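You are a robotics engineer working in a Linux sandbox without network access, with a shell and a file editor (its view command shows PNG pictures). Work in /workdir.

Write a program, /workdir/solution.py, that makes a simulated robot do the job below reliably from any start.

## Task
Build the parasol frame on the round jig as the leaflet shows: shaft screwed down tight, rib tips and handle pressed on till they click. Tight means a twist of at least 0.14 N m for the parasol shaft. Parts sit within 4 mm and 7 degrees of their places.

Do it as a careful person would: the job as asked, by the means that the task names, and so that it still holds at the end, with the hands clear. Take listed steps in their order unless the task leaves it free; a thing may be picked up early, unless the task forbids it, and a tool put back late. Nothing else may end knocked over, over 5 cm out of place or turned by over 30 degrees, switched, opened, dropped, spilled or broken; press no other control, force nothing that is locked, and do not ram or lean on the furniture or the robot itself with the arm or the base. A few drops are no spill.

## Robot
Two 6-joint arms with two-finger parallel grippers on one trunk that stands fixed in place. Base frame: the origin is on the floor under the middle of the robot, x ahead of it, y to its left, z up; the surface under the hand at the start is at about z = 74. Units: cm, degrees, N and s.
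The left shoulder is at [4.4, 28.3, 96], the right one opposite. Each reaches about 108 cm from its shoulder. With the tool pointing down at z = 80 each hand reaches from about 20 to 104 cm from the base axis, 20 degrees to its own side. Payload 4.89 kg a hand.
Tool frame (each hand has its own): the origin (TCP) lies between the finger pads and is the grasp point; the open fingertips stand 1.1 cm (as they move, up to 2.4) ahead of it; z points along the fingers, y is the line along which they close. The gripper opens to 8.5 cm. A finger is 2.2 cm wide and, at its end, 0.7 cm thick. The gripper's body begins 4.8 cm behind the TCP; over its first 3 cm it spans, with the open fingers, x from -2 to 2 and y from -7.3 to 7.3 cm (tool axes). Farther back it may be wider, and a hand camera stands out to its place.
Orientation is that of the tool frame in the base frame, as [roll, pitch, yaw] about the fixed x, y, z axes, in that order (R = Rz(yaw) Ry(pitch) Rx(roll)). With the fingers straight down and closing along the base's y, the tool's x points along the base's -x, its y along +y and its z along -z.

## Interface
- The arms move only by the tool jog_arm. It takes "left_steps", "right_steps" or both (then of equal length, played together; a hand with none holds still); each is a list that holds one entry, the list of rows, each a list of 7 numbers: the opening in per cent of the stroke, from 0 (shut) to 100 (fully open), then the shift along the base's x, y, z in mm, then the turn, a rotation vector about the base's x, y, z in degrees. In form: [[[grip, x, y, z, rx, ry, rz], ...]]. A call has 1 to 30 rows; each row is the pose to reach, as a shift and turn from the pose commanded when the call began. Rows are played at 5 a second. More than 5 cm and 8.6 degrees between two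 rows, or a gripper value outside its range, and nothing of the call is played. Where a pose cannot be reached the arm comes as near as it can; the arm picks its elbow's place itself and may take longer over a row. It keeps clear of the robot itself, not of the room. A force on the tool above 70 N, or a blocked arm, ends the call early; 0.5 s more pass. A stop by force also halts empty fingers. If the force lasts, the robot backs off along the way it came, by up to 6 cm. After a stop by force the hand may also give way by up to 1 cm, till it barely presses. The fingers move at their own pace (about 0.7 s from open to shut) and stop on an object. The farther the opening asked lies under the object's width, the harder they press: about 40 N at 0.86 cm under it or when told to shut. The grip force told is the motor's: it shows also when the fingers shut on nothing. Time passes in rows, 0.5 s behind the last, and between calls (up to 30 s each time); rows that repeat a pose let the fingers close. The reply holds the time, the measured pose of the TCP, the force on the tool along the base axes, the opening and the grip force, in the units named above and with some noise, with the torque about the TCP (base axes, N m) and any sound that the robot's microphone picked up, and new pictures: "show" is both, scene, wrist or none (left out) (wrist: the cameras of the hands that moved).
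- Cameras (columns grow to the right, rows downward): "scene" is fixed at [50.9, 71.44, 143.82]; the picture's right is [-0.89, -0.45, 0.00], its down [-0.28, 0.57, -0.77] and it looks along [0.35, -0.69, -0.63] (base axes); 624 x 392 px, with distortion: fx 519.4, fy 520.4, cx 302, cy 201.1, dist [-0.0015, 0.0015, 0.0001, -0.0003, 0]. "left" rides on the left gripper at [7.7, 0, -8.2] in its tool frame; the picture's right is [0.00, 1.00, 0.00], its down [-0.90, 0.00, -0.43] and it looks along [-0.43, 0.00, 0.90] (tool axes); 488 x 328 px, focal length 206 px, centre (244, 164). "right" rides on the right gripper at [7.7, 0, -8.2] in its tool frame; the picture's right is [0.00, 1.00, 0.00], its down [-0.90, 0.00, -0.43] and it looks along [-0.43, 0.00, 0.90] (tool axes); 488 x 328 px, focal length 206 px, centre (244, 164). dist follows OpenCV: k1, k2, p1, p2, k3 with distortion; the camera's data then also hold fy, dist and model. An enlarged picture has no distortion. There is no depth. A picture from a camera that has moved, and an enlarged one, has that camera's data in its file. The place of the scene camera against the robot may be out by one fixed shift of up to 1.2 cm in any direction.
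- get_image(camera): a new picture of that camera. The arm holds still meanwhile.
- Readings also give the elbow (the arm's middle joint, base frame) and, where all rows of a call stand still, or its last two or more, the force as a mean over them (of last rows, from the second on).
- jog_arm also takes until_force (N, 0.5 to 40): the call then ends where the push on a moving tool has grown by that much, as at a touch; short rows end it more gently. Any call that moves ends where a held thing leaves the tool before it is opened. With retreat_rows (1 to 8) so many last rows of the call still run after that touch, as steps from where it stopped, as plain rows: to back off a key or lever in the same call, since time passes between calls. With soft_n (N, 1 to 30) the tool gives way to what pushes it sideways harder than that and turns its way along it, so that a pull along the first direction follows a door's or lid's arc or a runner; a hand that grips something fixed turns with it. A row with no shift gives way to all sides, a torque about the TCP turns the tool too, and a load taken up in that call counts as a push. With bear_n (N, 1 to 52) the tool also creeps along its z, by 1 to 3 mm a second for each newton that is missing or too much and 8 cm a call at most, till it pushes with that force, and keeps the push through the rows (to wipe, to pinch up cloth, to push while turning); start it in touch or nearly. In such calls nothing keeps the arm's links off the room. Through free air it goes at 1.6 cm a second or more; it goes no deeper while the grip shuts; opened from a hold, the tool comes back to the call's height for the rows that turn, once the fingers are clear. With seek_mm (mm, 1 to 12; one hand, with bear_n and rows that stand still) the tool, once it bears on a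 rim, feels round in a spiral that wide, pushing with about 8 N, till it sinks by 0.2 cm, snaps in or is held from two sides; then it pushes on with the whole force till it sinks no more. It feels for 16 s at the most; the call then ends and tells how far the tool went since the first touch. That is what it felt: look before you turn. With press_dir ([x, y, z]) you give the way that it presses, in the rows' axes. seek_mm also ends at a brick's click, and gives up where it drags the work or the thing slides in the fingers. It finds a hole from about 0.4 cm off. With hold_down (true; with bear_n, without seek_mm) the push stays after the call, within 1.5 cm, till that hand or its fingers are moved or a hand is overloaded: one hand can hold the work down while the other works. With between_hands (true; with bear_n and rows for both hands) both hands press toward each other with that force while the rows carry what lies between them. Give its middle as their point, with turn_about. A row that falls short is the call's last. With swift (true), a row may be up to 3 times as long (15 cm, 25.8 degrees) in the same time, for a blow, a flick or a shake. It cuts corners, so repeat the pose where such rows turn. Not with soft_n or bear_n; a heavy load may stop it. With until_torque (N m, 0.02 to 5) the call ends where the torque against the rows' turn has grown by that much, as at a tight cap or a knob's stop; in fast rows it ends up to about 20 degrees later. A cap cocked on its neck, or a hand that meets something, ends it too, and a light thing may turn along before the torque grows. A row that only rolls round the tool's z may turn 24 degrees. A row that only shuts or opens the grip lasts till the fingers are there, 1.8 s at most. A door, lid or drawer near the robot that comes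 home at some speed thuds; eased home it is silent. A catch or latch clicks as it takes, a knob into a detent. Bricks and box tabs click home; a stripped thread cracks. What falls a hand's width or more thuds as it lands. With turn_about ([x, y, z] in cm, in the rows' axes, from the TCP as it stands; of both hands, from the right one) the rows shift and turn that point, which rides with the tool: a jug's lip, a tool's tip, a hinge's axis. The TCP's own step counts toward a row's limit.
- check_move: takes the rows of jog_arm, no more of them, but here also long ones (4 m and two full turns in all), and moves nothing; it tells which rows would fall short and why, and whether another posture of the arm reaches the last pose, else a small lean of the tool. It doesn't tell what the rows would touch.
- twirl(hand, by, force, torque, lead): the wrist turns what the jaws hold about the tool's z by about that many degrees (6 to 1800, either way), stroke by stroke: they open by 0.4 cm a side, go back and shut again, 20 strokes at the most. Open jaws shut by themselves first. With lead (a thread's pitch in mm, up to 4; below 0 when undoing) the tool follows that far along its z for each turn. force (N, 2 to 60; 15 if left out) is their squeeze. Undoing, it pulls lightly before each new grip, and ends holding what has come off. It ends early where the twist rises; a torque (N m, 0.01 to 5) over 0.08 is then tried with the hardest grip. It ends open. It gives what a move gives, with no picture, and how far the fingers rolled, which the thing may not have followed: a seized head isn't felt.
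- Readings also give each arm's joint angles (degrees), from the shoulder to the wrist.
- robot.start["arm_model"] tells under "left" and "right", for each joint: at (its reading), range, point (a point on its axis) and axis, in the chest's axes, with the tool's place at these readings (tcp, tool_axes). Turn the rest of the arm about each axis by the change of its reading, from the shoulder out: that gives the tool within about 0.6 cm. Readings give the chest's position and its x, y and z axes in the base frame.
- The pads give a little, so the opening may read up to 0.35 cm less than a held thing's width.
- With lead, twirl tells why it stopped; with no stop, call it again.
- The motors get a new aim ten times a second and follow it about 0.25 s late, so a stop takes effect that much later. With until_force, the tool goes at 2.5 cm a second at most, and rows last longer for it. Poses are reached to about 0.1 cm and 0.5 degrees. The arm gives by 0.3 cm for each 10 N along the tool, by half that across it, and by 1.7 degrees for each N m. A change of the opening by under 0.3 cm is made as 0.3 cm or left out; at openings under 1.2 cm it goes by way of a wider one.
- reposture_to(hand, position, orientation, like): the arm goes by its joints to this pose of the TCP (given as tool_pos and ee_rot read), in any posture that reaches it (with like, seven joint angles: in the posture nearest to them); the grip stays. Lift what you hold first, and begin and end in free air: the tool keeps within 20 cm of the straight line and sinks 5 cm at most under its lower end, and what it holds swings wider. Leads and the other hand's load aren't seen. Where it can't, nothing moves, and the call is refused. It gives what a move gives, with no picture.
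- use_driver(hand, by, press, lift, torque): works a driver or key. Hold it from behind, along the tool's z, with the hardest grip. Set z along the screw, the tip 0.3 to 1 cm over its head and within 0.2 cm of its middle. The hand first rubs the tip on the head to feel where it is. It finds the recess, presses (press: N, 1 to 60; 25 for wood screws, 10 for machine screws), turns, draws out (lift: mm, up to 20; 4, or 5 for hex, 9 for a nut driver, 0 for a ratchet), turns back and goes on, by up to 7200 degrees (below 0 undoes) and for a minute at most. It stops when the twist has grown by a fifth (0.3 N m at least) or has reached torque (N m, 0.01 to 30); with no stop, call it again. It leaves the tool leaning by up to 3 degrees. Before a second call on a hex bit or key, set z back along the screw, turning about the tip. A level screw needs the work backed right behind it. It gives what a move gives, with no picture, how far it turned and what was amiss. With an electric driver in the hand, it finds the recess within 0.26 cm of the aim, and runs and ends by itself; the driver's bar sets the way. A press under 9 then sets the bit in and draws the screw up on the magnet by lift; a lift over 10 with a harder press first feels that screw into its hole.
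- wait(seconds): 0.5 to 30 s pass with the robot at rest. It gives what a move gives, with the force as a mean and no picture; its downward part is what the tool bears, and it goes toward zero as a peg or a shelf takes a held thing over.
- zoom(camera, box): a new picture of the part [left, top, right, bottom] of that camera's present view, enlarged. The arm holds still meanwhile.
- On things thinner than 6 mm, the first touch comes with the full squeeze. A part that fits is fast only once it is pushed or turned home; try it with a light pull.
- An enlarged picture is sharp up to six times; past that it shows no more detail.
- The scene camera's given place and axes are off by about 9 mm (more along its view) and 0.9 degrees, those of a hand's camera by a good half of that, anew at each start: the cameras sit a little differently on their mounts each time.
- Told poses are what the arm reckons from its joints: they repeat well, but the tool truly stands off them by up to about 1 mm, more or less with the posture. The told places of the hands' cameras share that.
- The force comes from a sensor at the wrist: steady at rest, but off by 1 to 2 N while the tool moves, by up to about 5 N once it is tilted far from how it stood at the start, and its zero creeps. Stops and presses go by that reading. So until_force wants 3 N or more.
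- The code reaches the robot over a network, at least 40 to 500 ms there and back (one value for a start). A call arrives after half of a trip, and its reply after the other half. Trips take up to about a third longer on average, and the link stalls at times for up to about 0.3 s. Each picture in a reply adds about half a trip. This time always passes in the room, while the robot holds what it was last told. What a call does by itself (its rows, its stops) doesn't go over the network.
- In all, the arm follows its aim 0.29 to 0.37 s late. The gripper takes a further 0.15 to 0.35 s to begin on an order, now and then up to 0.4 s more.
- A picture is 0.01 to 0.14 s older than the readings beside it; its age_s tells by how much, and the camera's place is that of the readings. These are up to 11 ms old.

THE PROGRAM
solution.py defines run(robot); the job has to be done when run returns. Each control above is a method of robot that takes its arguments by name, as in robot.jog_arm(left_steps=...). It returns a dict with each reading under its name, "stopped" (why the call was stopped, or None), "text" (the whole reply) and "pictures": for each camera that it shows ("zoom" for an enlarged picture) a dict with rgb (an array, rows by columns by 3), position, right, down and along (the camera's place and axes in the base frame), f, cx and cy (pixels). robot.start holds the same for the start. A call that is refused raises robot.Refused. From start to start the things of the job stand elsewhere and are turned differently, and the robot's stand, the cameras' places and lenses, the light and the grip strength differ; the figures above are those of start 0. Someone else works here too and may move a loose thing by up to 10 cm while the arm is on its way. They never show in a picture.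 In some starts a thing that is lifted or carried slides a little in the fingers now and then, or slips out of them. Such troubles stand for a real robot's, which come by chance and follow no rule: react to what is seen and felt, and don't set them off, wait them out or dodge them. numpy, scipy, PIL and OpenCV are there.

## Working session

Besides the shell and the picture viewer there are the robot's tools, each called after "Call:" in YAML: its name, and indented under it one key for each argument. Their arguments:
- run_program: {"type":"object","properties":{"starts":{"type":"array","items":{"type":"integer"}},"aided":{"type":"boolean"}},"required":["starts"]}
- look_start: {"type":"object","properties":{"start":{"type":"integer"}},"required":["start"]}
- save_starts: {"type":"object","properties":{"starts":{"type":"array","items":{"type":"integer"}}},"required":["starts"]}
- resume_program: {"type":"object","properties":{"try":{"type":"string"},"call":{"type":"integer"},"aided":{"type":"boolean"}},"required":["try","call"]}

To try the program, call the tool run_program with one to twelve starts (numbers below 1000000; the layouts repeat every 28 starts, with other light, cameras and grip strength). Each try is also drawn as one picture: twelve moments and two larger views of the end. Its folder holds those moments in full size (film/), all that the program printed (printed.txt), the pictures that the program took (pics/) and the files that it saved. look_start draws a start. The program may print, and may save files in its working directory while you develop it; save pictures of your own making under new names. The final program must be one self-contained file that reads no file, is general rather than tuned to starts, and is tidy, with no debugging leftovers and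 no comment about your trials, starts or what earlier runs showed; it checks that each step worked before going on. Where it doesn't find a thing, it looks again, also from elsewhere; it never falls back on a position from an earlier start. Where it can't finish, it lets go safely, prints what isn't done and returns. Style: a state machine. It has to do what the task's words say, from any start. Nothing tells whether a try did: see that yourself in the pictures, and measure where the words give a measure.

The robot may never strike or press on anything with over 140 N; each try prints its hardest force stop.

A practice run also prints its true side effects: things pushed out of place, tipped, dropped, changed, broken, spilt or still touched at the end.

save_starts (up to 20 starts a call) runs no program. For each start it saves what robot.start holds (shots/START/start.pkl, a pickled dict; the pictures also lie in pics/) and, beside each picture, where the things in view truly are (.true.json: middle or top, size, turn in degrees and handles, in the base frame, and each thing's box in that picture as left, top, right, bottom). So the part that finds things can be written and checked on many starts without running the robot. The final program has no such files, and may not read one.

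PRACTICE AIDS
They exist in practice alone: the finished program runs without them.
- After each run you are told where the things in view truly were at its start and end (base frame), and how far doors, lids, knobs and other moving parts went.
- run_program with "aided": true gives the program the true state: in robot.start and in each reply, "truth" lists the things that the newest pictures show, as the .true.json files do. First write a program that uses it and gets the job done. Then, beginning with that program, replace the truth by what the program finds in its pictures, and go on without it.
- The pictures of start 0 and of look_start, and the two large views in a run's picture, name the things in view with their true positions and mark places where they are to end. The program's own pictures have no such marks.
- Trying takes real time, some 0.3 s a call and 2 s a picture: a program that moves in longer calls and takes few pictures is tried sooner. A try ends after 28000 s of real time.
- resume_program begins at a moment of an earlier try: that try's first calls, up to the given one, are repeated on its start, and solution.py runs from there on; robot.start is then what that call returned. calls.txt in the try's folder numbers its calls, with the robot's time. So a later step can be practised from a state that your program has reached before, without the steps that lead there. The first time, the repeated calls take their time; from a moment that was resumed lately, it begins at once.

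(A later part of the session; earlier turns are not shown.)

```bash
cd /workdir && cat src/k_job.py
```

```text
# ---------------------------------------------------------------- the job

MOST_STEPS = 600
SETBACKS_PER_PART = 8
MEETING_X = 77.0


class State(Enum):
    ORIENT = auto()
    SURVEY = auto()
    MAKE_ROOM = auto()
    PLAN = auto()
    PICK = auto()
    SET_DOWN = auto()
    OFFER = auto()
    HOVER = auto()
    INSERT = auto()
    PRESS = auto()
    CHECK = auto()
    SCREW = auto()
    TURN = auto()
    CLEAR = auto()
    NUDGE = auto()
    RECOVER = auto()
    INSPECT = auto()
    FINISH = auto()


class Job:
    """The state machine: each state is a method that does one step and returns the next state."""

    def __init__(self, robot):
        self.cell = Cell(robot)
        self.jig = Seat(JIG)
        self.crown = Seat(CROWN, self.jig, FORKS[0] @ shift(z=1.6), 1.8, swivel=2, seek=0.4)
        self.ribs = [Seat(RIB, self.jig, fork @ shift(RIB_PIN[0] + 0.1, 0, RIB_PIN[1]), 1.2, spacing=(0.1, 0.055, 0))
                     for fork in FORKS]
        self.shaft = Seat(SHAFT, self.crown, shift(z=4.3), 1.3, short=0.45)
        self.steps = [[self.crown], self.ribs, [Seat(KEEPER, self.crown, shift(z=3.4), 2.2)], [self.shaft],
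                      [Seat(RUNNER, self.shaft, shift(z=4), 11)],
                      [Seat(HANDLE, self.shaft, shift(z=12.6), 2.4, short=0.3, push=60)],
                      [Seat(TIP, rib, RIB_END, SPIGOT, short=0.72, push=35) for rib in self.ribs]]
        self.roomy, self.tight, self.setbacks = False, False, 0
        self.viewpoints = []
        self.leg = self.part = self.lost_at = None

    def run(self):
        state = State.ORIENT
        for _ in range(MOST_STEPS):
            if state is State.FINISH:
                break
            try:
                state = getattr(self, state.name.lower())()
            except (Trouble, self.cell.robot.Refused) as trouble:
                print(f"{state.name}: {trouble}")
                self.setbacks += 1
                state = State.RECOVER if self.setbacks < SETBACKS_PER_PART else State.FINISH
        self.finish()

    @property
    def fitted(self):
        return [seat.part for step in self.steps for seat in step if seat.part]

    @property
    def empty_seats(self):
        """The empty seats of the first unfinished step, the farthest first."""
        seats = next((empty for step in self.steps if (empty := [seat for seat in step if not seat.part])), [])
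        return sorted(seats, key=lambda seat: -apply(seat.pose, seat.kind.middle)[0])

    @property
    def loose(self):
        """The parts for the empty seats."""
        kinds = {seat.kind for seat in self.empty_seats}
        return [thing for thing in self.cell.things if thing.kind in kinds and thing not in self.fitted]

    def orient(self):
        self.jig.part = orient(self.cell, min(3 * self.setbacks, 8))
        return State.SURVEY

    def survey(self):
        self.viewpoints = survey(self.cell, self.jig.part, self.fitted, self.viewpoints, self.empty_seats, self.lost_at)
        for rib in self.ribs:
            if rib.part and rib.part not in self.cell.things:
                self.part, rib.part = rib.part, None
        for seat, part in itertools.product(self.empty_seats, self.loose):
            if seat.holds(part.pose, self.cell.clicks):
                self.accept(seat, part)
        return State.PLAN if self.roomy else State.MAKE_ROOM

    def accept(self, seat, part):
        part.pose = seat.pose @ turn(Z, heading((inv(seat.pose) @ part.pose)[:3, 0]))
        seat.part, self.setbacks = part, 0

    def make_room(self):
        """The leaflet may stand so close that the far rib tips cannot be put on; it is then slid back a little."""
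        tips = np.vstack([carried(TIP, self.jig.part.pose @ rib.offset @ RIB_END @ shift(z=SPIGOT)) for rib in self.ribs])
        self.roomy = True
        for leaflet in (thing for thing in self.cell.things if thing.kind is LEAFLET):
            if gaps(leaflet.solids, tips[:, :3], tips[:, 3]).min() < 1.6 and push_back(self.cell, leaflet):
                return State.SURVEY
        return State.PLAN

    def whereabouts(self, part):
        ways = [seat.place.way_out for seat in self.empty_seats if seat.guides(part.pose)]
        ways += [PASSING_WAY for arm in self.cell.arms if arm.load is part]
        return Place(part.pose, ways[0] if ways else free_way(self.cell, part), part)

    def plan(self):
        """Chooses the next part, and the arm and grasp for its next leg. Parts that lie on others go first."""
        cell = self.cell
        if self.shaft.part and not self.tight:
            return State.SCREW
        if not self.empty_seats:
            return State.FINISH
        kind, starts, goals = self.empty_seats[0].kind, [], [seat.place for seat in self.empty_seats]
        if not cell.holder:
            if len(self.loose) < (len(goals) if self.setbacks < 2 else 1):
                raise Trouble(f"a {kind.name} is not in sight")
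            strays = [part for part in self.loose if part.stray]
            starts = [self.whereabouts(part) for part in strays[:1] or self.loose]
        if cell.holder and self.part.kind is not kind:
            self.plan_rest()
        elif kind is not RIB:
            between = stopovers(cell, starts[0].owner if starts else self.part)
            legs = (Planner(cell, kind, starts, between, [goal]).first_leg for goal in goals)
            self.leg = next(filter(None, legs), None)
        elif starts:
            self.leg = self.plan_rib(starts, goals)
        else:
            self.leg = Planner(cell, RIB, [], [], goals).first_leg
            if self.leg is None:
                return State.OFFER
        if self.leg:
            return self.delivery() if cell.holder else State.PICK
        if starts and not plan_lift(cell, starts):
            self.part = starts[0].owner
            return State.CLEAR
        if starts and kind is TIP and origin(goals[0].pose)[0] > self.jig.part.middle[0] + 5:
            return State.TURN
        raise Trouble(f"no grasp brings the {kind.name} to its place")

    def plan_rib(self, starts, goals):
        """A hard seat may be reached by way of an easy one. A rib that reaches none is lifted to be passed on."""
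        cell = self.cell
        start, goal = hardest_pair(cell, starts, goals)
        between = [place._replace(cost=ELBOW_ROOM - room_left(place, starts, start)) for place in goals]
        spares = [Place(rib.part.pose, owner=rib.part) for rib in self.ribs if rib.part and not start.owner.stray]
        spares = [spare._replace(cost=2 * Planner(cell, RIB, [start], [], [spare]).cost) for spare in spares]
        return Planner(cell, RIB, [start] + spares, between, [goal]).first_leg or plan_lift(cell, [start])

    def replan(self):
        self.setbacks += 0.25
        return State.PLAN if self.setbacks < SETBACKS_PER_PART else State.FINISH

    def delivery(self):
        owner = self.leg.end.owner
        return State.SET_DOWN if owner is None else State.HOVER if isinstance(owner, Seat) else State.OFFER

    def pick(self):
        """Looks at the part once more from close by, takes it and lifts it."""
        arm, grasp, start, _ = self.leg
        self.part = part = start.owner
        arm.other.park()
        arm.opening = grasp.station.width + PLAY
        arm.travel(start.pose @ grasp.pose @ shift(z=-APPROACH))
        part.pose = start.pose
        if not arm.other.load:
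            view = arm.picture(close_up(part, apply(start.pose, origin(grasp.station.pose)), 7))
            guess = match(part.kind, start.pose, RESTING, [view], self.cell.scenery(part), drift=0)
            if guess.support < 0.5:
                raise Trouble(f"the {part.kind.name} is not where it was seen")
            part.pose = guess.pose
            if not within(guess.pose @ grasp.pose, start.pose @ grasp.pose, 0.5, 8):
                return self.replan()
        take(arm, part, grasp, part.pose @ grasp.pose)
        part.stray = False
        for rib in self.ribs:
            rib.part = None if rib.part is part else rib.part
        if arm.other.load:
            let_go(arm.other)
        draw_out(arm, start.way_out)
        return self.delivery()

    def set_down(self):
        """Lowers the held part till it touches the table, and lets go."""
        arm, _, _, end = self.leg
        arm.other.park()
        arm.travel(frame(end.way_out) @ end.pose @ inv(arm.hold))
        check_hold(arm)
        target = end.pose @ inv(arm.hold)
        if not arm.line(shift(z=0.6) @ target, step=0.45, until_force=TOUCH + 1):
            arm.line(shift(z=-0.6) @ target, step=0.08, until_force=TOUCH)
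        check_hold(arm)
        self.part.pose[2, 3] = end.pose[2, 3]
        let_go(arm)
        return State.PLAN

    def offer(self):
        """Holds a rib out to the other hand, which can bring it to its seat."""
        arm = self.cell.holder
        _, y, level = origin(self.jig.part.pose)
        plan_offer(arm, [MEETING_X, y / 2, level + 14], [seat.place for seat in self.empty_seats])
        arm.other.park()
        arm.park()
        inspect_hold(arm)
        self.part.stray = True
        return self.replan()

    def hover(self):
        """Stops well above the seat with a long part, whose end sinks far if it slides, and looks at it there."""
        arm, _, _, end = self.leg
        planned = arm.hold
        above = frame(end.way_out + HOVER_HEIGHT * Z) @ end.pose @ inv(planned)
        arm.other.park()
        if self.part.kind.radius > HOVER_HEIGHT and not within(arm.pose, above, HOVER_HEIGHT + 1, 20):
            if (way := arm.way_to(above)) is not None:
                arm.follow(way)
                inspect_hold(arm)
        return State.INSERT if same_hold(arm.hold, planned) else self.replan()

    def align(self, arm, seat, trust):
        """Measures, with both hand cameras, how the part sits in the fingers and how the things that take it stand."""
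        part, is_rib = arm.load, arm.load.kind is RIB
        marks = list(dict.fromkeys(mark.part for mark in (self.jig, self.crown, seat.base) if mark.part))
        points = close_up(part, origin(part.pose), 9 if is_rib else 4)
        points = np.vstack([points - depth * seat.axis for depth in (0, 1.5, 0 if is_rib else 3.5)])
        own = arm.picture(points)
        ray = unit(points.mean(0) - origin(own.pose))
        avoid = [ray, 0.7 * np.cross(ray, arm.pose[:3, 1]), 0.6 * seat.axis, is_rib * part.pose[:3, 0]]
        arm_when_in = moved(frame(-seat.place.way_out), arm.solids)
        other = arm.other.watch(points, self.cell.scenery(part, *marks) + grown(arm.solids, 0.15), avoid, arm_when_in)
        measure_hold(arm, [own, other], marks, trust)

    def insert(self):
        """Brings the part before its seat and leads it in, trying a little aside if it catches."""
        arm, _, _, end = self.leg
        seat = end.owner
        spin, planned = inv(seat.pose) @ seat.kind.spun_like(seat.pose, end.pose), arm.hold
        arm.other.park()
        arm.travel(frame(end.way_out) @ end.pose @ inv(arm.hold))
        for attempt in range(7):
            check_hold(arm)
            if attempt % 3 == 0:
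                self.align(arm, seat, 0.04 if attempt % 2 == 0 else -0.04)
                if not same_hold(arm.hold, planned):
                    return self.replan()
            target = seat.trial(attempt, int(self.setbacks)) @ spin @ inv(arm.hold)
            arm.settle(frame(end.way_out) @ target)
            self.cell.clicks = 0
            if feel_in(arm, seat, target):
                return State.PRESS if seat.push else State.CHECK
            draw_out(arm, end.way_out - seat.height(self.part.pose) * seat.axis)
        self.cell.mishaps.append(target)
        raise Trouble(f"the {seat.kind.name} does not go in")

    def look(self):
        """Views of the part from where both hands are."""
        points = close_up(self.part, origin(self.part.pose), 15)
        return [arm.picture(points) for arm in self.cell.arms]

    def press(self):
        """Presses the part on. If no click is heard, it is let go only if it is seen to be home."""
        arm, _, _, end = self.leg
        press_home(arm, end.owner)
        if not self.cell.clicks:
            check_hold(arm)
            try:
                measure_hold(arm, self.look(), trust=0)
                if not end.owner.holds(self.part.pose, False):
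                    raise Trouble(f"the {self.part.kind.name} has not clicked")
            except Trouble:
                draw_out(arm, end.way_out)
                raise
        return State.CHECK

    def check(self):
        """Lets go, and sees with both cameras that the part stays in its seat. After the last rib, all are looked over."""
        arm, seat, part = self.leg.arm, self.leg.end.owner, self.part
        let_go(arm)
        guess = Guess(part.kind, part.pose, (0.3, 0.3, 0.3, 1.5, 1.5, 1.5), around=self.cell.scenery(part))
        refine([guess], self.look(), 0.5, drift=0.08)
        if guess.support < 0.45 or not seat.holds(guess.pose, self.cell.clicks):
            raise Trouble(f"the {part.kind.name} is not seen in its place")
        part.pose = guess.pose
        self.accept(seat, part)
        return State.SURVEY if seat in self.ribs and all(rib.part for rib in self.ribs) else State.PLAN

    def screw(self):
        run_down(self.cell, self.shaft.part)
        felt = tighten(self.cell, self.shaft.part)
        if felt < NEEDED_TWIST + 0.03:
            raise Trouble(f"the shaft took a twist of only {felt:.2f} N m")
        self.tight = True
        return State.PLAN

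    def turn(self):
        """Brings a rib whose end is out of reach round to the side."""
        turn_frame(self.cell, self.shaft.part, [self.jig.part] + self.fitted)
        self.setbacks += 1
        return self.replan()

    def clear(self):
        """Has a loose part set aside if that is what keeps the hands from the next one."""
        others = [thing for thing in self.cell.things if thing.kind.stations and thing not in [self.part, *self.fitted]]
        others.sort(key=lambda other: norm(other.middle - self.part.middle))
        legs = (plan_aside(self.cell, self.whereabouts(other), self.whereabouts(self.part)) for other in others[:4])
        self.leg = next(filter(None, legs), None)
        if self.leg is None:
            return State.NUDGE
        self.setbacks += 0.25
        return State.PICK

    def nudge(self):
        """Pushes a part that the fingers cannot get round, and looks for it anew."""
        if not push_free(self.cell, self.part):
            raise Trouble(f"no hand reaches the {self.part.kind.name}")
        self.setbacks += 0.5
        return State.RECOVER if self.setbacks < SETBACKS_PER_PART else State.FINISH

    def recover(self):
        """Gets the hands free. A part that is not held any more has fallen, and is looked for."""
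        if self.part and self.part not in self.fitted:
            self.lost_at = self.part.middle
        for arm in self.cell.arms:
            arm.offer = None
            if arm.load and not arm.gripping:
                arm.load.pose = shift(z=self.cell.table[0][2] - arm.load.bottom) @ arm.load.pose
            if arm.gripping != bool(arm.load):
                arm.load = None
                arm.grip(arm.width + PLAY)
            back_off(arm)
        if self.cell.holder:
            return State.INSPECT
        return State.SURVEY if self.jig.part else State.ORIENT

    def inspect(self):
        """Finds how a part sits in the fingers after a setback. After several it is set down, to be taken anew."""
        if int(self.setbacks) == SETBACKS_PER_PART // 2 and self.plan_rest():
            return State.SET_DOWN
        inspect_hold(self.cell.holder)
        return State.PLAN

    def plan_rest(self):
        """Plans a leg that brings the held part to the bare table."""
        self.leg = Planner(self.cell, self.part.kind, [], [], stopovers(self.cell, self.part)).first_leg
        return self.leg

    def put_away(self):
        """Sets down a part that is still held: on the bare table if it can, else on what is under it."""
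        if arm := self.cell.holder:
            if self.plan_rest():
                return self.set_down()
            arm.line(shift(z=self.cell.table[0][2] - origin(arm.pose)[2]) @ arm.pose, step=0.45, until_force=TOUCH)
            let_go(arm)

    def finish(self):
        for step in (self.recover, self.put_away, self.cell.left.park, self.cell.right.park):
            try:
                step()
            except (Trouble, self.cell.robot.Refused) as trouble:
                print(trouble)
        missing = [seat.kind.name for step in self.steps for seat in step if not seat.part]
        missing += [] if self.tight else ["tightening the shaft"]
        print("Not done: " + ", ".join(missing) if missing else "The parasol frame is built.")


def run(robot):
    Job(robot).run()
```

```bash
cd /workdir && cat tools/tr; cat dev/log.py; ls runs/027_start121 | head; cat runs/027_start121/printed.txt | tail -40; grep -n "SCREW\|twist" runs/027_start121/trace.txt | head -30
```

```text
#!/bin/bash
# tr RUN from to : trace lines between call numbers
python3 - "$@" <<'P'
import sys,re,glob
run,a,b=sys.argv[1],int(sys.argv[2]),int(sys.argv[3]); n=0; mode=sys.argv[4] if len(sys.argv)>4 else ''
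for l in open(glob.glob(f'/workdir/runs/{run}/trace.txt')[0]):
    m=re.match(r'     (\d+) ',l) or re.match(r'[A-Z_]+ call (\d+)',l)
    if m: n=int(m.group(1))
    if a<=n<=b:
        if 's' in mode and (l.startswith('     ') or l.startswith('PLAN') or 'fit jig' in l): continue
        if 'm' not in mode: l=re.sub(r' M \[.*?\]','',l)
        l=re.sub(r'  +',' ',l.rstrip()).replace(',','').replace('0.','.') if 0 else re.sub(r'(?<![\d])0\.','.',re.sub(r'  +',' ',l.rstrip()).replace(',',''))
        print(l[:150])
P
import pickle,time,traceback
np.set_printoptions(precision=2,suppress=True,linewidth=200)
LOG=[]; TAG=['']; TRUTH={}; EXTRA={}
def six(M): return np.r_[origin(M),rotation_vector(M[:3,:3])]
_call=Cell.call
def call(self,control,**a):
    r=_call(self,control,**a)
    if r.get('pictures') and control in('zoom','get_image'):
        p=list(r['pictures'].values())[0]; arm=getattr(self,a['camera'])
        LOG.append(dict({k:v for k,v in p.items() if k!='rgb'},call=NCALL[0],tag=TAG[0],side=a['camera'],read={k:v for k,v in self.readings.items() if k not in('pictures','text','arm_model')},
                        lens=(arm.lens.mount,arm.lens.scale,arm.lens.gain),things=[(t.kind.name,t.pose.copy()) for t in self.things]))
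        with open(f'img{(len(LOG)-1)//150}.bin','ab') as f:
            b=cv2.imencode('.jpg',p['rgb'],[cv2.IMWRITE_JPEG_QUALITY,98,cv2.IMWRITE_JPEG_SAMPLING_FACTOR,cv2.IMWRITE_JPEG_SAMPLING_FACTOR_444])[1].tobytes()
            LOG[-1]['img']=(f.name,f.tell(),len(b)); f.write(b)
    return r
Cell.call=call
def dump(robot):
    pickle.dump(dict(log=LOG,start=robot.start,**EXTRA),open('log.pkl','wb'))
calls.txt
film
film.png
img0.bin
img1.bin
log.pkl
pics
printed.txt
solution.py
trace.txt
SCREW: the shaft took a twist of only 0.02 N m
The parasol frame is built.
t 2813.7 calls 1294 cpu 158 MB 273
501:SCREW call 327 t 943.1
1005:  !! the shaft took a twist of only 0.02 N m
1038:SCREW call 859 t 1683.7
```

```bash
cd /workdir && cat dev/j1.py; sed -n 495,560p runs/027_start121/trace.txt | cut -c1-190
```

```text
import base64,zlib
NCALL=[0]; SNAPS={}; TRACE=[]
def note(*a):
    TRACE.append(' '.join(str(x) for x in a))
_call2=Cell.call
def call2(self,control,**a):
    NCALL[0]+=1
    r=_call2(self,control,**a)
    if control=='jog_arm':
        s='left' if 'left_steps' in a else 'right'
        note('    ',NCALL[0],s[0],len(a[s+'_steps'][0]),'uf' if 'until_force' in a else '',r[s+'_tool_pos'],'F',r[s+'_wrist_force'],'M',r[s+'_moment'],'w',r[s+'_gripper_width'],r[s+'_grip_force'],r.get('heard') or '',(r['stopped'] or '')[:70])
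    elif LOG:
        LOG[-1]['truth']=r.get('truth'); note('    ',NCALL[0],control,a.get('camera'),'pic',len(LOG)-1)
    return r
Cell.call=call2
_jog=Arm.jog
def jog(self,poses,start=None,**o):
    r=_jog(self,poses,start,**o)
    if not r and not within(self.pose,poses[-1],.4,2): note('  SHORT',six(inv(self.pose)@poses[-1]),self.cell.readings['text'][:200].replace('\n',' '))
    return r
Arm.jog=jog
_refine=refine
def refine(guesses,views,*a,**k):
    before=[g.pose for g in guesses]; _refine(guesses,views,*a,**k)
    if TAG[0] not in('orient','survey'):
        for g,b in zip(guesses,before): note('  fit',g.kind.name,'sup %.2f seen %.2f'%(g.support,g.seen),'d',six(inv(b)@g.pose))
        if LOG: LOG[-1].setdefault('fits',[]).append([(g.kind.name,g.pose) for g in guesses])
def snap(job):
    c=job.cell; seats=[job.jig]+[s for st in job.steps for s in st]
    return dict(things=[(t.kind.name,t.pose.tolist()) for t in c.things],seats=[c.things.index(s.part) if s.part in c.things else None for s in seats],tight=job.tight,
        table=np.array(c.table).tolist(),lens=[(a.lens.mount.tolist(),float(a.lens.scale),a.lens.gain.tolist(),a.opening,a.camera.tolist(),float(a.first_view.told_focal)) for a in c.arms])
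def restore(robot,S):
    global table_corners
    robot.start['pictures']={s:robot.get_image(camera=s)['pictures'][s] for s in('left','right')}; NCALL[0]+=2
    job=Job(robot); c=job.cell; K={k.name:k for k in(JIG,*INVENTORY)}
    c.things=[Thing(K[n],np.array(p)) for n,p in S['things']]; job.tight=S['tight']
    for s,i in zip([job.jig]+[s for st in job.steps for s in st],S['seats']): s.part=None if i is None else c.things[i]
    for a,l in zip(c.arms,S['lens']): a.lens.mount,a.lens.scale,a.lens.gain,a.opening=np.array(l[0]),l[1],np.array(l[2]),l[3]
    tc=table_corners; table_corners=lambda v,l:tuple(np.array(S['table'])); furnish(c,None,S['table'][0][2]); table_corners=tc
    job.orient=lambda:State.PLAN; job.roomy=True
    return job
def wrap(name):
    f=getattr(Job,name)
    def g(self):
        TAG[0]=name
        if name=='plan' and not any(a.load for a in self.cell.arms): SNAPS[NCALL[0]]=snap(self)
        note(name.upper(),'call',NCALL[0],'t',self.cell.readings['t'])
        if name in('survey','plan'): EXTRA['snaps']=SNAPS; dump(self.cell.robot); open('trace.txt','w').write('\n'.join(TRACE))
        try: r=f(self)
        except Exception as e: note('  !!',e); raise
        if name in("plan","offer","clear") and r in(State.PICK,State.INSERT,State.SET_DOWN):
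            arm,gr,st,en=self.leg; note('  leg',arm.side,(st.owner if st else self.part).kind.name,'w',gr.station.width,'c',gr.cost,'lean',st and lean(st.pose@gr.pose).round(),lean(en.pose@gr.pose).round(),st and origin(st.pose),origin(en.pose))
        return r
    setattr(Job,name,g)
for s in State: wrap(s.name.lower())
RESUME=None
def run(robot):
    try:
        if RESUME: NCALL[0]=RESUME[0]
        job=restore(robot,RESUME[1]) if RESUME else Job(robot)
        job.run(); print('t',job.cell.readings['t'],'calls',NCALL[0],'cpu',round(time.process_time()),'MB',__import__('resource').getrusage(0).ru_maxrss//1000)
    except Exception: print(traceback.format_exc()[-900:])
    finally:
        EXTRA['snaps']=SNAPS; dump(robot); open('trace.txt','w').write('\n'.join(TRACE))
_find=Search.find
def find(self,kind,seats=(),spot=None):
    t=_find(self,kind,seats,spot)
    if t is None or (spot is not None and not any(norm(origin(h.pose@b)-origin(t.pose))<1 for h in self.things for b in h.kind.berths.get(kind,[]))): note('  found',kind.name,t and (t.middle,'stray' if t.stray else 'flat',angle_between(t.pose[:3,2],Z).round()))
    return t
Search.find=find
_mh=measure_hold
def measure_hold(arm,views,*a,**k):
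    b=arm.load.pose; n=len(TRACE)
    try: _mh(arm,views,*a,**k)
    finally:
        own=[x for x in TRACE[n:] if x.startswith('  fit '+arm.load.kind.name+' sup')]; rest=TRACE[n+1:TRACE.index(own[1],n+1)]; TRACE[n:]=[own[0]]+rest+[own[1],own[-1]]
    note('  hold d',six(inv(b)@arm.load.pose)); LOG[-1]['fits']=LOG[-1]['fits'][:2]+[[(arm.load.kind.name,arm.load.pose)]+[(m.kind.name,m.pose) for m in (a[0] if a else [])]]
     324 r 3  [86.9, 0.49, 91.32] F [0.2, 0.8, -0.1] M [-0.09, 0.0, 0.01] w 1.95 0.1  
     325 r 7  [86.11, -0.79, 95.18] F [0.7, 0.9, -0.9] M [-0.06, 0.07, 0.02] w 1.95 0.1  
     326 zoom left pic 111
     327 zoom right pic 112
  fit shaft sup 0.80 seen 1.97 d [0.   0.   0.02 0.24 0.57 0.  ]
PLAN call 327 t 943.1
SCREW call 327 t 943.1
     328 r 19  [42.05, -30.02, 106.02] F [0.1, -0.5, 0.0] M [0.09, 0.02, -0.01] w 1.95 0.1  
     329 l 11  [77.53, -5.9, 92.27] F [0.0, -0.4, -0.2] M [0.07, 0.08, 0.03] w 2.81 0.0  
     330 l 11  [85.65, -3.1, 104.78] F [-0.1, -0.9, 0.1] M [0.14, 0.05, 0.08] w 2.81 0.0  
     331 l 9  [85.34, -1.2, 98.05] F [1.0, 0.2, 1.6] M [-0.08, 0.22, 0.08] w 2.81 0.1  
     332 l 12 uf [86.8, 0.48, 94.47] F [0.2, -0.3, 2.2] M [-0.06, 0.16, 0.08] w 2.81 0.1  
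     333 l 3  [86.8, 0.48, 94.5] F [0.4, 0.6, 3.0] M [-0.15, 0.19, 0.07] w 0.99 43.5  
     334 l 28  [87.2, 1.54, 94.5] F [-1.3, -1.4, 3.5] M [0.09, 0.17, 0.01] w 0.99 43.8  
     335 wait None pic 112
     336 wait None pic 112
     337 wait None pic 112
     338 l 3  [87.23, 1.49, 94.43] F [0.3, -2.7, -0.9] M [0.27, 0.11, -0.08] w 2.84 0.1  
     339 wait None pic 112
     340 wait None pic 112
     341 wait None pic 112
     342 l 28  [86.76, 0.48, 94.36] F [0.9, 0.4, 1.4] M [-0.12, 0.2, 0.08] w 2.84 0.1  
     343 l 3  [86.76, 0.48, 94.36] F [1.1, 0.6, 1.8] M [-0.14, 0.24, 0.09] w 0.99 44.0  
     344 l 28  [87.24, 1.48, 94.4] F [-1.1, -1.7, -0.6] M [-0.06, 0.12, 0.01] w 0.99 43.6  
     345 wait None pic 112
     346 wait None pic 112
     347 wait None pic 112
     348 l 3  [87.25, 1.49, 94.41] F [-0.6, -1.4, -0.8] M [0.11, -0.02, 0.0] w 2.84 0.0  
     349 wait None pic 112
     350 wait None pic 112
     351 wait None pic 112
     352 l 28  [86.8, 0.44, 94.51] F [0.5, 0.5, 1.2] M [-0.09, 0.12, 0.03] w 2.84 0.1  
     353 l 3  [86.8, 0.44, 94.51] F [0.7, 0.6, 1.2] M [-0.11, 0.17, 0.05] w 0.99 43.3  
     354 l 28  [87.27, 1.55, 94.49] F [-1.1, -1.2, 2.5] M [-0.05, 0.14, 0.0] w 0.99 43.6  
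     355 wait None pic 112
     356 wait None pic 112
     357 wait None pic 112
     358 l 3  [87.26, 1.54, 94.41] F [-0.1, -1.7, -0.3] M [0.19, 0.06, -0.05] w 2.84 0.1  
     359 wait None pic 112
     360 wait None pic 112
     361 wait None pic 112
     362 l 3  [87.26, 1.54, 94.4] F [0.2, -1.6, -0.5] M [0.16, 0.08, -0.06] w 3.76 0.0  
     363 l 7  [87.66, 3.56, 98.01] F [-0.4, -1.5, -1.5] M [0.07, 0.04, -0.02] w 3.76 0.1  
     364 l 9  [86.32, 6.79, 101.3] F [0.8, -0.4, -0.1] M [0.07, 0.14, -0.02] w 3.76 0.1  
     365 l 18  [83.13, 2.4, 94.5] F [1.6, -0.2, 0.6] M [0.05, 0.26, 0.08] w 3.76 0.1  
     366 l 10  [73.0, -10.9, 87.21] F [0.4, -0.6, 0.4] M [0.12, 0.07, 0.04] w 3.76 0.2  
     367 l 17  [84.63, -1.38, 86.83] F [0.3, 0.3, 0.9] M [-0.05, 0.11, 0.05] w 3.76 0.1  
     368 l 12 uf [86.61, 0.49, 83.6] F [0.7, 0.8, 2.2] M [-0.19, 0.25, 0.03] w 3.76 0.0  
     369 wait None pic 112
     370 wait None pic 112
     371 wait None pic 112
     372 l 3  [86.6, 0.48, 83.6] F [1.0, 1.5, 2.6] M [-0.25, 0.32, 0.03] w 2.01 44.1  
     373 l 3  [86.58, 0.51, 83.61] F [0.4, 0.9, 1.4] M [-0.1, 0.22, 0.08] w 2.01 43.5  
     374 wait None pic 112
     375 wait None pic 112
     376 wait None pic 112
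     377 l 3  [86.53, 0.55, 83.59] F [0.8, 1.0, 2.2] M [-0.09, 0.21, 0.09] w 2.01 44.2  
     378 wait None pic 112
     379 wait None pic 112
     380 wait None pic 112
     381 l 3  [86.51, 0.58, 83.59] F [-0.4, 0.9, 1.6] M [-0.05, 0.18, 0.02] w 2.01 44.2  
     382 wait None pic 112
     383 wait None pic 112
     384 wait None pic 112
     385 l 3  [86.51, 0.61, 83.6] F [0.0, 0.3, 1.7] M [0.0, 0.17, 0.08] w 2.01 43.7  
     386 wait None pic 112
```

```bash
cd /workdir && sed -n 560,1200p runs/027_start121/trace.txt | grep -v "wait None" | cut -c1-130 | awk 'NR%3==0' | head -70; grep -n "wait" runs/027_start121/calls.txt | head -5; sed -n 333,345p runs/027_start121/calls.txt | cut -c1-300
```

```text
     397 l 3  [86.46, 0.7, 83.62] F [1.0, 0.2, 0.8] M [0.03, 0.19, 0.1] w 2.01 43.9  
     409 l 3  [86.42, 0.81, 83.61] F [0.1, 0.2, 0.5] M [0.09, 0.12, 0.14] w 2.01 43.2  
     421 l 3  [86.42, 0.92, 83.61] F [-2.0, 1.1, 0.7] M [0.14, 0.18, 0.12] w 2.01 44.1  
     433 l 3  [86.38, 1.04, 83.61] F [0.2, -0.2, 0.0] M [0.11, 0.08, 0.08] w 2.01 44.2  
     445 l 3  [86.41, 1.2, 83.6] F [-1.6, -0.5, 0.6] M [0.05, -0.03, 0.11] w 2.01 43.8  
     460 l 23  [86.61, 0.53, 83.54] F [1.6, 1.3, 1.8] M [-0.21, 0.3, 0.05] w 3.8 0.1  
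     469 l 3  [86.56, 0.57, 83.55] F [1.8, 0.8, 2.0] M [-0.12, 0.3, 0.09] w 1.95 43.9  
     481 l 3  [86.51, 0.67, 83.54] F [0.1, 0.7, 1.0] M [-0.03, 0.17, 0.06] w 1.95 43.9  
     493 l 3  [86.47, 0.75, 83.54] F [-0.2, 1.2, 0.3] M [-0.04, 0.06, 0.02] w 1.95 43.5  
     505 l 3  [86.42, 0.86, 83.56] F [0.6, 0.7, 0.7] M [0.02, 0.18, 0.06] w 1.95 44.0  
     517 l 3  [86.41, 0.99, 83.55] F [1.3, -0.8, 1.2] M [-0.03, 0.1, 0.06] w 1.95 43.6  
     529 l 3  [86.43, 1.09, 83.55] F [-0.1, -2.3, 1.2] M [0.03, 0.23, 0.11] w 1.95 44.3  
     541 l 3  [86.43, 1.21, 83.56] F [0.3, -3.0, 0.8] M [-0.09, 0.09, 0.04] w 1.95 43.5  
     556 l 3  [86.6, 0.48, 83.63] F [1.1, 0.5, 1.8] M [-0.12, 0.26, 0.07] w 1.95 43.9  
     565 l 3  [86.53, 0.61, 83.64] F [0.6, 1.6, 2.1] M [-0.21, 0.27, -0.01] w 1.95 43.7  
     577 l 3  [86.49, 0.67, 83.65] F [0.4, 0.5, 1.3] M [-0.04, 0.2, 0.09] w 1.95 43.5  
     589 l 3  [86.44, 0.81, 83.63] F [0.5, 0.6, 0.8] M [0.01, 0.18, 0.04] w 1.95 43.6  
     601 l 3  [86.42, 0.91, 83.64] F [0.3, 0.3, 1.4] M [0.1, 0.22, 0.12] w 1.95 43.0  
     613 l 3  [86.39, 1.01, 83.66] F [-0.4, -0.7, 0.2] M [0.23, 0.04, 0.2] w 1.95 43.5  
     625 l 3  [86.41, 1.15, 83.65] F [-0.3, -0.2, 1.0] M [0.13, 0.11, 0.08] w 1.95 43.3  
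     640 l 3  [86.42, 1.2, 83.64] F [0.3, -1.3, 0.6] M [0.21, 0.16, 0.13] w 3.83 0.0  
     649 l 3  [86.67, 0.56, 83.63] F [0.6, 1.8, 2.4] M [-0.26, 0.31, 0.03] w 2.01 43.2  
     661 l 3  [86.59, 0.62, 83.64] F [0.7, -0.2, 1.6] M [-0.03, 0.22, 0.1] w 2.01 43.6  
     673 l 3  [86.54, 0.71, 83.63] F [0.6, -0.1, 1.1] M [0.06, 0.19, 0.14] w 2.01 44.0  
     685 l 3  [86.53, 0.81, 83.64] F [1.1, -0.2, 1.4] M [-0.14, 0.08, 0.04] w 2.01 43.8  
     697 l 3  [86.47, 0.94, 83.63] F [-0.1, 0.6, 0.8] M [-0.06, 0.13, 0.02] w 2.01 43.7  
     709 l 3  [86.5, 1.07, 83.62] F [-1.9, -3.0, 1.2] M [-0.02, 0.28, 0.08] w 2.01 44.0  
     721 l 3  [86.5, 1.16, 83.62] F [-1.6, -2.0, 3.1] M [-0.08, 0.23, 0.06] w 2.01 43.5  
     736 l 23  [86.62, 0.48, 83.65] F [0.7, 0.7, 1.8] M [-0.14, 0.22, 0.05] w 3.8 0.0  
     745 l 3  [86.57, 0.55, 83.66] F [1.1, 0.9, 2.1] M [-0.1, 0.25, 0.1] w 1.95 43.4  
     757 l 3  [86.49, 0.67, 83.66] F [1.8, 1.1, 1.9] M [-0.13, 0.42, 0.11] w 1.95 43.7  
     769 l 3  [86.44, 0.74, 83.67] F [0.4, -0.4, 0.9] M [0.13, 0.19, 0.18] w 1.95 44.1  
     781 l 3  [86.43, 0.86, 83.67] F [0.5, 0.5, 1.1] M [0.04, 0.19, 0.05] w 1.95 43.5  
     793 l 3  [86.43, 0.93, 83.68] F [-0.5, 0.3, 1.1] M [0.0, 0.17, 0.06] w 1.95 43.4  
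     805 l 3  [86.4, 1.08, 83.69] F [-0.8, -1.6, 2.6] M [-0.1, 0.12, 0.07] w 1.95 44.1  
     817 l 3  [86.42, 1.19, 83.68] F [-0.3, -1.9, 4.4] M [-0.12, 0.17, 0.08] w 1.95 43.3  
     829 l 3  [86.64, 0.44, 83.64] F [0.9, 0.4, 1.4] M [-0.08, 0.23, 0.07] w 4.69 0.1  
RECOVER call 830 t 1628.1
     832 l 15  [83.88, 35.07, 100.67] F [1.0, -0.7, 0.6] M [0.11, 0.16, 0.07] w 4.69 0.2  
     835 l 17  [82.13, 27.76, 100.6] F [0.4, 0.5, 0.7] M [-0.05, 0.09, 0.01] w 4.69 0.1  
     838 l 29  [79.19, 19.42, 99.89] F [-0.1, 0.2, 0.2] M [-0.01, 0.03, -0.01] w 4.69 0.1  
     841 l 15  [64.75, 11.29, 88.74] F [-0.5, -0.6, 0.5] M [0.13, 0.09, 0.1] w 4.69 0.1  
     844 l 28  [41.96, 29.93, 105.97] F [1.2, -0.5, 0.4] M [0.1, 0.18, 0.02] w 4.69 0.1  
     847 zoom right pic 122
     850 zoom right pic 124
     853 zoom right pic 126
     856 zoom right pic 128
     859 zoom right pic 130
     860 r 18  [41.94, -30.0, 105.97] F [0.3, -0.1, -0.1] M [0.05, 0.03, 0.02] w 1.95 0.1  
     863 l 12 uf [86.75, 0.46, 94.45] F [2.0, 0.5, 1.9] M [-0.14, 0.37, 0.13] w 2.77 0.0  
     869 l 3  [87.27, 1.48, 94.39] F [0.1, -0.9, -0.4] M [0.11, 0.06, -0.01] w 2.84 0.1  
     875 l 28  [87.23, 1.58, 94.48] F [-0.5, -1.4, 2.8] M [0.0, 0.18, -0.01] w 0.99 43.9  
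     884 l 3  [86.7, 0.44, 94.46] F [0.7, 0.9, 1.7] M [-0.11, 0.2, 0.05] w 0.99 44.0  
     893 l 28  [86.73, 0.47, 94.41] F [1.3, 0.7, 1.7] M [-0.13, 0.24, 0.07] w 2.77 0.0  
     899 l 3  [87.26, 1.52, 94.44] F [0.0, -1.2, -0.7] M [0.12, 0.06, -0.02] w 2.84 0.1  
     905 l 28  [87.29, 1.59, 94.46] F [0.1, -1.1, 1.9] M [0.04, 0.09, 0.14] w 0.96 43.3  
     914 l 3  [86.77, 0.47, 94.4] F [0.9, 1.2, 1.4] M [-0.13, 0.22, 0.06] w 0.96 44.3  
     923 l 3  [87.28, 1.45, 94.4] F [0.6, -1.2, 0.0] M [0.17, 0.12, -0.06] w 3.76 0.1  
     926 l 9  [76.56, -7.49, 106.14] F [0.4, -1.1, -0.4] M [0.13, 0.09, -0.05] w 3.76 0.0  
     929 l 12 uf [86.65, 0.52, 83.6] F [0.5, 0.2, 1.2] M [-0.05, 0.15, 0.08] w 3.76 0.1  
     938 l 3  [86.6, 0.59, 83.58] F [0.2, -1.0, 2.6] M [-0.14, 0.29, 0.34] w 1.95 43.4  
     950 l 3  [86.56, 0.67, 83.61] F [0.4, -0.2, 1.6] M [-0.22, -0.01, 0.39] w 1.95 44.0  
     962 l 7  [84.12, -0.61, 86.74] F [0.9, 0.9, 0.8] M [-0.07, 0.18, -0.01] w 4.69 0.1  
PICK call 962 t 1910.1
     965 r 17  [76.58, -13.32, 81.58] F [-1.3, -0.9, -0.1] M [0.17, -0.13, -0.07] w 3.23 0.0  
     967 r 12 uf [75.0, -12.24, 78.01] F [-1.4, -1.0, -0.6] M [0.19, -0.12, -0.08] w 3.23 0.1  
HOVER call 969 t 1930.2
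     971 r 8 uf [86.85, 0.3, 99.56] F [0.4, 1.1, -1.0] M [-0.03, 0.0, 0.01] w 2.28 35.6  
     974 zoom left pic 133
  fit crown sup 0.85 seen 0.53 d [ 0.01 -0.    0.   -0.01  0.04  0.07]
335:335 969.8 s wait
336:336 971.0 s wait
337:337 972.1 s wait
339:339 975.0 s wait
340:340 976.2 s wait
333 962.2 s jog_arm
334 968.7 s jog_arm
335 969.8 s wait
336 971.0 s wait
337 972.1 s wait
338 973.9 s jog_arm
339 975.0 s wait
340 976.2 s wait
341 977.3 s wait
342 983.7 s jog_arm
343 985.7 s jog_arm
344 992.1 s jog_arm
345 993.2 s wait
```

```bash
cd /workdir && cat runs/027_start120/printed.txt; n=$(grep -n "has not clicked" runs/027_start120/trace.txt | cut -d: -f1); sed -n $((n-45)),$((n+50))p runs/027_start120/trace.txt | sed 's/ M \[[^]]*\]//' | cut -c1-150
```

```text
PRESS: the rib tip has not clicked
SET_DOWN: the right arm stopped on its way: stopped in row 24 (right hand): the held thing left the tool; the commanded pose is now the measured one
The parasol frame is built.
t 2477.2 calls 924 cpu 172 MB 309
     590 zoom left pic 144
  fit rib tip sup 0.86 seen 1.00 d [ 0.   -0.05  0.   -0.06 -0.16 -0.  ]
  fit jig sup 0.01 seen 0.01 d [-0.  0.  0. -0. -0.  0.]
  fit crown sup 0.00 seen 0.00 d [-0. -0. -0. -0. -0.  0.]
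  fit rib sup 0.60 seen 0.56 d [ 0.04 -0.03 -0.01 -0.15  0.27  0.03]
  fit rib tip sup 0.87 seen 1.01 d [ 0.02 -0.06  0.02 -0.08 -1.73  0.  ]
  fit rib tip sup 0.87 seen 1.01 d [ 0.03 -0.06  0.01 -0.07 -0.05  0.  ]
  hold d [ 0.   -0.05  0.   -0.06 -0.16 -0.  ]
     591 r 3  [104.0, -10.25, 84.78] F [-1.1, -2.3, -1.0] w 1.04 41.7  
     592 r 22 uf [103.17, -9.85, 84.42] F [0.0, -3.1, -0.7] w 1.04 41.6  stopped in row 12 (right hand): the force on the tool changed by as mu
PRESS call 592 t 1627.8
     593 r 3  [103.15, -9.86, 84.39] F [2.6, -3.2, 0.5] w 1.04 41.9  
     594 r 3  [103.13, -9.88, 84.39] F [5.4, -5.0, 0.2] w 1.04 41.7  
     595 r 3  [103.1, -9.81, 84.46] F [7.0, -7.1, 1.8] w 1.04 41.6  
     596 r 3  [103.09, -9.86, 84.36] F [9.8, -8.1, 2.2] w 1.04 41.4  
     597 r 3  [103.07, -9.84, 84.37] F [13.4, -9.9, 3.2] w 1.04 41.8  
     598 r 3  [103.02, -9.86, 84.47] F [16.6, -11.4, 3.5] w 1.04 41.3  
     599 r 3  [103.02, -9.85, 84.42] F [17.9, -13.0, 4.5] w 1.04 41.4  
     600 r 3  [103.07, -9.84, 84.33] F [18.6, -14.8, 5.5] w 1.04 42.1  
     601 r 3  [103.05, -9.78, 84.41] F [21.2, -16.8, 6.7] w 1.04 42.4  
     602 r 3  [103.05, -9.8, 84.38] F [24.2, -18.1, 7.4] w 1.04 41.6  
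     603 r 3  [103.02, -9.82, 84.38] F [27.1, -18.8, 7.9] w 1.04 41.4  
     604 r 3  [102.89, -9.77, 84.31] F [26.6, -19.3, 8.3] w 1.04 42.2  
     605 r 3  [102.82, -9.66, 84.28] F [26.1, -20.7, 8.6] w 1.04 41.2  
     606 r 3  [102.69, -9.59, 84.26] F [25.9, -20.6, 8.3] w 1.04 41.9  
     607 r 3  [102.59, -9.51, 84.18] F [25.7, -21.9, 8.9] w 1.04 41.8  
     608 r 3  [102.44, -9.4, 84.1] F [25.2, -21.4, 9.7] w 1.04 41.8  
     609 r 3  [102.38, -9.39, 84.04] F [25.5, -20.8, 9.9] w 1.04 41.3  
     610 r 3  [102.19, -9.32, 83.98] F [24.9, -20.9, 9.8] w 1.04 42.0  
     611 r 3  [102.1, -9.23, 83.96] F [25.3, -21.8, 9.7] w 1.04 42.1  
     612 r 3  [102.01, -9.17, 83.91] F [24.1, -21.0, 9.5] w 1.04 41.3  
     613 r 3  [101.91, -9.09, 83.87] F [23.8, -20.4, 11.6] w 1.04 41.3  
     614 r 3  [101.43, -8.59, 83.61] F [15.1, -12.9, 10.5] w 1.04 41.9  
  SHORT [ 0.56  0.19 -0.13  0.07  0.73  0.45] t: 1660.7 left_tool_pos: [94.64, 3.38, 96.56] left_ee_rot: [133.5, -8.0, 23.2] left_wrist_force: [0.2, 0
     615 r 3  [101.46, -8.55, 83.63] F [7.6, -10.6, 8.5] w 1.04 42.3  
     616 r 3  [101.49, -8.52, 83.64] F [2.8, -8.7, 8.1] w 1.04 42.0  
     617 r 3  [101.53, -8.49, 83.65] F [0.3, -8.6, 6.5] w 1.04 41.4  
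     618 zoom left pic 145
     619 zoom right pic 146
  fit rib tip sup 0.19 seen 0.80 d [ 0.    0.   -0.   -0.04  0.01  0.  ]
  fit rib tip sup 0.35 seen 0.89 d [ 0.14  0.02  0.51 -0.01  1.43  0.  ]
  fit rib tip sup 0.94 seen 1.21 d [ 0.01  0.    0.02 -0.05 -0.12 -0.01]
  hold d [-0.08  0.01  1.53 -0.08 10.35  0.01]
     620 r 7 uf [103.12, -9.21, 83.93] F [-1.6, -2.5, -1.8] w 1.04 41.6  
  SHORT [ 0.3  -0.15 -0.41  0.09  0.55 -0.15] t: 1669.7 left_tool_pos: [94.64, 3.41, 96.57] left_ee_rot: [133.5, -8.0, 23.2] left_wrist_force: [0.2, -
  !! the rib tip has not clicked
RECOVER call 620 t 1669.7
     621 r 9 uf [101.44, -10.74, 85.87] F [-1.5, -2.6, -1.9] w 1.04 42.2  
INSPECT call 621 t 1672.5
     622 zoom right pic 147
     623 l 8  [97.87, 13.53, 99.36] F [1.8, 0.0, 0.5] w 3.92 0.0  
     624 zoom left pic 148
  fit rib tip sup 0.89 seen 1.49 d [ 0.    0.01  0.01 -0.04 -0.21 -0.01]
  fit rib tip sup 0.90 seen 1.47 d [ 0.03  0.02  0.05 -0.05 -1.27 -0.01]
  fit rib tip sup 0.90 seen 1.47 d [ 0.    0.01  0.   -0.02 -0.08 -0.  ]
  hold d [ 0.    0.01  0.01 -0.04 -0.21 -0.01]
PLAN call 624 t 1675.6
HOVER call 624 t 1675.6
     625 l 30  [42.06, 30.01, 106.06] F [1.1, 0.3, 0.4] w 3.92 0.0  
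INSERT call 625 t 1683.4
     626 r 7 uf [104.27, -13.25, 87.74] F [-0.6, -2.0, -2.0] w 1.04 41.4  
     627 r 7 uf [103.09, -9.7, 84.41] F [-1.1, -2.9, -0.5] w 1.04 41.6  
     628 zoom right pic 149
     629 l 28  [94.68, 3.38, 96.41] F [0.3, -0.1, 1.7] w 3.92 0.1  
     630 zoom left pic 150
  fit rib tip sup 0.96 seen 1.33 d [ 0.   -0.01  0.01  0.14 -0.11  0.02]
  fit jig sup 0.02 seen 0.01 d [-0.  0.  0. -0. -0. -0.]
  fit crown sup 0.00 seen 0.00 d [-0. -0. -0. -0. -0.  0.]
  fit rib sup 0.62 seen 0.58 d [ 0.01 -0.03 -0.   -0.2   0.13  0.01]
  fit rib tip sup 0.97 seen 1.32 d [ 0.01 -0.01  0.04  0.22 -0.67  0.04]
  fit rib tip sup 0.97 seen 1.32 d [ 0.   -0.02  0.01  0.18  0.29  0.03]
  hold d [ 0.   -0.01  0.01  0.14 -0.11  0.02]
     631 r 3  [103.04, -9.75, 84.34] F [-0.1, -2.6, -0.5] w 1.04 41.5  
     632 r 22 uf [102.15, -9.32, 84.01] F [-0.1, -2.8, -0.5] w 1.04 41.7  stopped in row 12 (right hand): the force on the tool changed by as mu
PRESS call 632 t 1702.9
     633 r 3  [102.14, -9.3, 83.96] F [2.4, -4.5, 1.3] w 1.04 41.4  
     634 r 3  [102.03, -9.28, 84.0] F [3.6, -4.8, 1.1] w 1.04 42.0  
     635 r 3  [102.03, -9.23, 83.97] F [4.0, -5.6, 2.1] w 1.04 41.6  
     636 r 3  [101.8, -9.07, 83.88] F [1.5, -3.9, 3.0] w 1.04 41.5  
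     637 r 3  [101.69, -9.06, 83.85] F [3.3, -4.0, 3.8] w 1.04 41.6  
     638 r 3  [101.62, -9.05, 83.81] F [3.5, -3.9, 4.4] w 1.04 41.3  
     639 r 3  [101.6, -9.05, 83.81] F [6.2, -4.5, 5.1] w 1.04 42.0  
     640 r 3  [101.55, -9.04, 83.76] F [6.8, -6.6, 6.0] w 1.04 41.3  
     641 r 3  [101.5, -8.97, 83.75] F [9.0, -7.0, 6.9] w 1.04 41.7  
     642 r 3  [101.34, -8.79, 83.65] F [4.9, -5.9, 7.7] w 1.04 41.6 snap 
     643 r 3  [101.22, -8.73, 83.61] F [5.9, -5.4, 6.3] w 1.04 41.7  
     644 r 3  [101.14, -8.78, 83.6] F [8.8, -6.1, 7.1] w 1.04 42.2  
     645 r 3  [101.13, -8.78, 83.59] F [9.4, -7.0, 9.0] w 1.04 41.9  
     646 r 3  [101.16, -8.76, 83.61] F [6.1, -6.2, 7.7] w 1.04 42.3  
     647 r 3  [101.23, -8.75, 83.61] F [3.8, -4.6, 7.1] w 1.04 41.5  
     648 r 3  [101.3, -8.74, 83.56] F [1.3, -3.4, 7.1] w 1.04 41.7  
CHECK call 648 t 1726.8
     649 r 3  [101.28, -8.75, 83.56] F [-0.7, -1.9, -0.8] w 1.89 0.1  
     650 r 7  [99.41, -11.04, 86.05] F [0.2, -2.2, -2.1] w 1.89 0.1  
  SHORT [ 0.21 -0.31 -0.36  0.3   0.37 -0.34] t: 1731.8 left_tool_pos: [94.68, 3.39, 96.42] left_ee_rot: [133.7, -8.1, 23.3] left_wrist_force: [-0.3, 
     651 zoom left pic 151
```

```bash
cd /workdir && for s in 113 114 115 118 122; do echo == $s; grep -n "found crown\|crown is not\|fit crown\|leg .* crown" runs/027_start$s/trace.txt | head -8 | cut -c1-150; done
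```

```text
== 113
91:  leg right crown w 5.2 c 0.0 lean 0.0 0.0 [ 77.19 -28.81  74.02] [82.21 -3.94 75.6 ]
95:  fit crown sup 0.00 seen 1.00 d [ 0.  0.  0. -0.  0. -0.]
96:  !! the crown is not where it was seen
141:  found crown (array([ 74.44, -19.66,  75.68]), 'flat', np.float64(42.0))
143:  leg right crown w 5.2 c 0.0 lean 14.0 30.0 [ 74.18 -18.55  74.43] [82.21 -3.94 75.6 ]
148:  fit crown sup 0.96 seen 1.00 d [ 0.03 -0.01  0.03  0.09  0.18  0.22]
149:  fit crown sup 0.95 seen 1.00 d [ 0.19 -0.16  0.03 -2.97 -4.03 -5.55]
150:  fit crown sup 0.73 seen 1.00 d [-0.03  0.03 -0.01  0.59  0.64  0.95]
== 114
119:  leg right crown w 5.2 c 0.0 lean 0.0 0.0 [ 71.58 -26.03  73.98] [82.22 -9.06 75.57]
124:  fit crown sup 0.02 seen 1.00 d [ 0.27  0.65  0.    0.    0.   -0.67]
125:  !! the crown is not where it was seen
171:  found crown (array([ 69.69, -20.  ,  76.63]), 'stray', np.float64(90.0))
173:  leg right crown w 5.2 c 0.3 lean 40.0 50.0 [ 69.16 -18.38  76.63] [82.22 -9.06 75.57]
177:  fit crown sup 0.76 seen 1.00 d [-0.02  0.    0.03  0.06  0.08 -0.01]
178:  fit crown sup 0.73 seen 1.00 d [-0.01  0.01 -0.    0.09  0.08 -0.02]
179:  fit crown sup 0.70 seen 1.00 d [-0.   -0.01  0.   -0.12 -0.03 -0.02]
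== 115
123:  leg right crown w 5.2 c 0.3 lean 18.0 14.0 [ 95.64 -42.06  78.14] [ 92.09 -24.02  78.17]
128:  fit crown sup 0.48 seen 1.00 d [-0.2   0.    0.19  0.75  0.16  0.8 ]
129:  fit crown sup 0.49 seen 1.00 d [ 0.01 -0.1  -0.   -1.67 -0.17 -1.74]
130:  fit crown sup 0.49 seen 1.00 d [-0.   -0.07 -0.   -0.71  0.   -0.74]
131:  fit crown sup 0.48 seen 1.00 d [-0.   -0.02  0.   -0.02  0.   -0.03]
132:  fit crown sup 0.48 seen 1.00 d [-0.02 -0.07 -0.   -1.66  0.35 -1.76]
133:  fit crown sup 0.49 seen 1.00 d [-0.01 -0.03 -0.    0.57 -0.19  0.62]
134:  fit crown sup 0.48 seen 1.00 d [-0.01 -0.03 -0.   -0.71  0.32 -0.81]
== 118
79:  leg right crown w 5.2 c 0.0 lean 10.0 10.0 [ 92.96 -25.99  74.  ] [82.25 -9.04 75.58]
83:  fit crown sup 0.00 seen 1.00 d [-0. -0.  0.  0. -0.  0.]
84:  !! the crown is not where it was seen
129:  found crown (array([ 86.06, -30.65,  75.68]), 'flat', np.float64(43.0))
131:  leg right crown w 5.2 c 0.0 lean 23.0 20.0 [ 86.86 -29.82  74.43] [82.25 -9.04 75.58]
136:  fit crown sup 0.87 seen 1.00 d [ 0.01 -0.08  0.09 -0.52 -0.24  0.59]
137:  fit crown sup 0.80 seen 1.00 d [-0.    0.09  0.01  1.99 -0.34 -2.28]
138:  fit crown sup 0.77 seen 1.00 d [-0.01  0.03  0.01  0.59 -0.31 -0.7 ]
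== 122
121:  leg right crown w 5.2 c 0.3 lean 35.0 34.0 [ 73.08 -56.9   78.21] [ 79.52 -35.59  78.18]
126:  fit crown sup 0.48 seen 1.00 d [-0.37  0.13 -0.18 -0.02 -0.03  0.03]
127:  fit crown sup 0.49 seen 1.00 d [ 0.03 -0.01 -0.02 -0.31 -0.29  0.44]
128:  fit crown sup 0.49 seen 1.00 d [-0.01  0.05 -0.01  0.88  0.62 -1.12]
129:  fit crown sup 0.51 seen 1.00 d [ 0.01  0.06 -0.    1.19  0.66 -1.4 ]
130:  fit crown sup 0.51 seen 1.00 d [ 0.02  0.04 -0.01  0.95  0.4  -1.06]
131:  fit crown sup 0.51 seen 1.00 d [ 0.04  0.   -0.    0.17  0.04 -0.18]
132:  fit crown sup 0.53 seen 1.00 d [ 0.06 -0.08  0.01 -1.54 -0.35  1.64]
```

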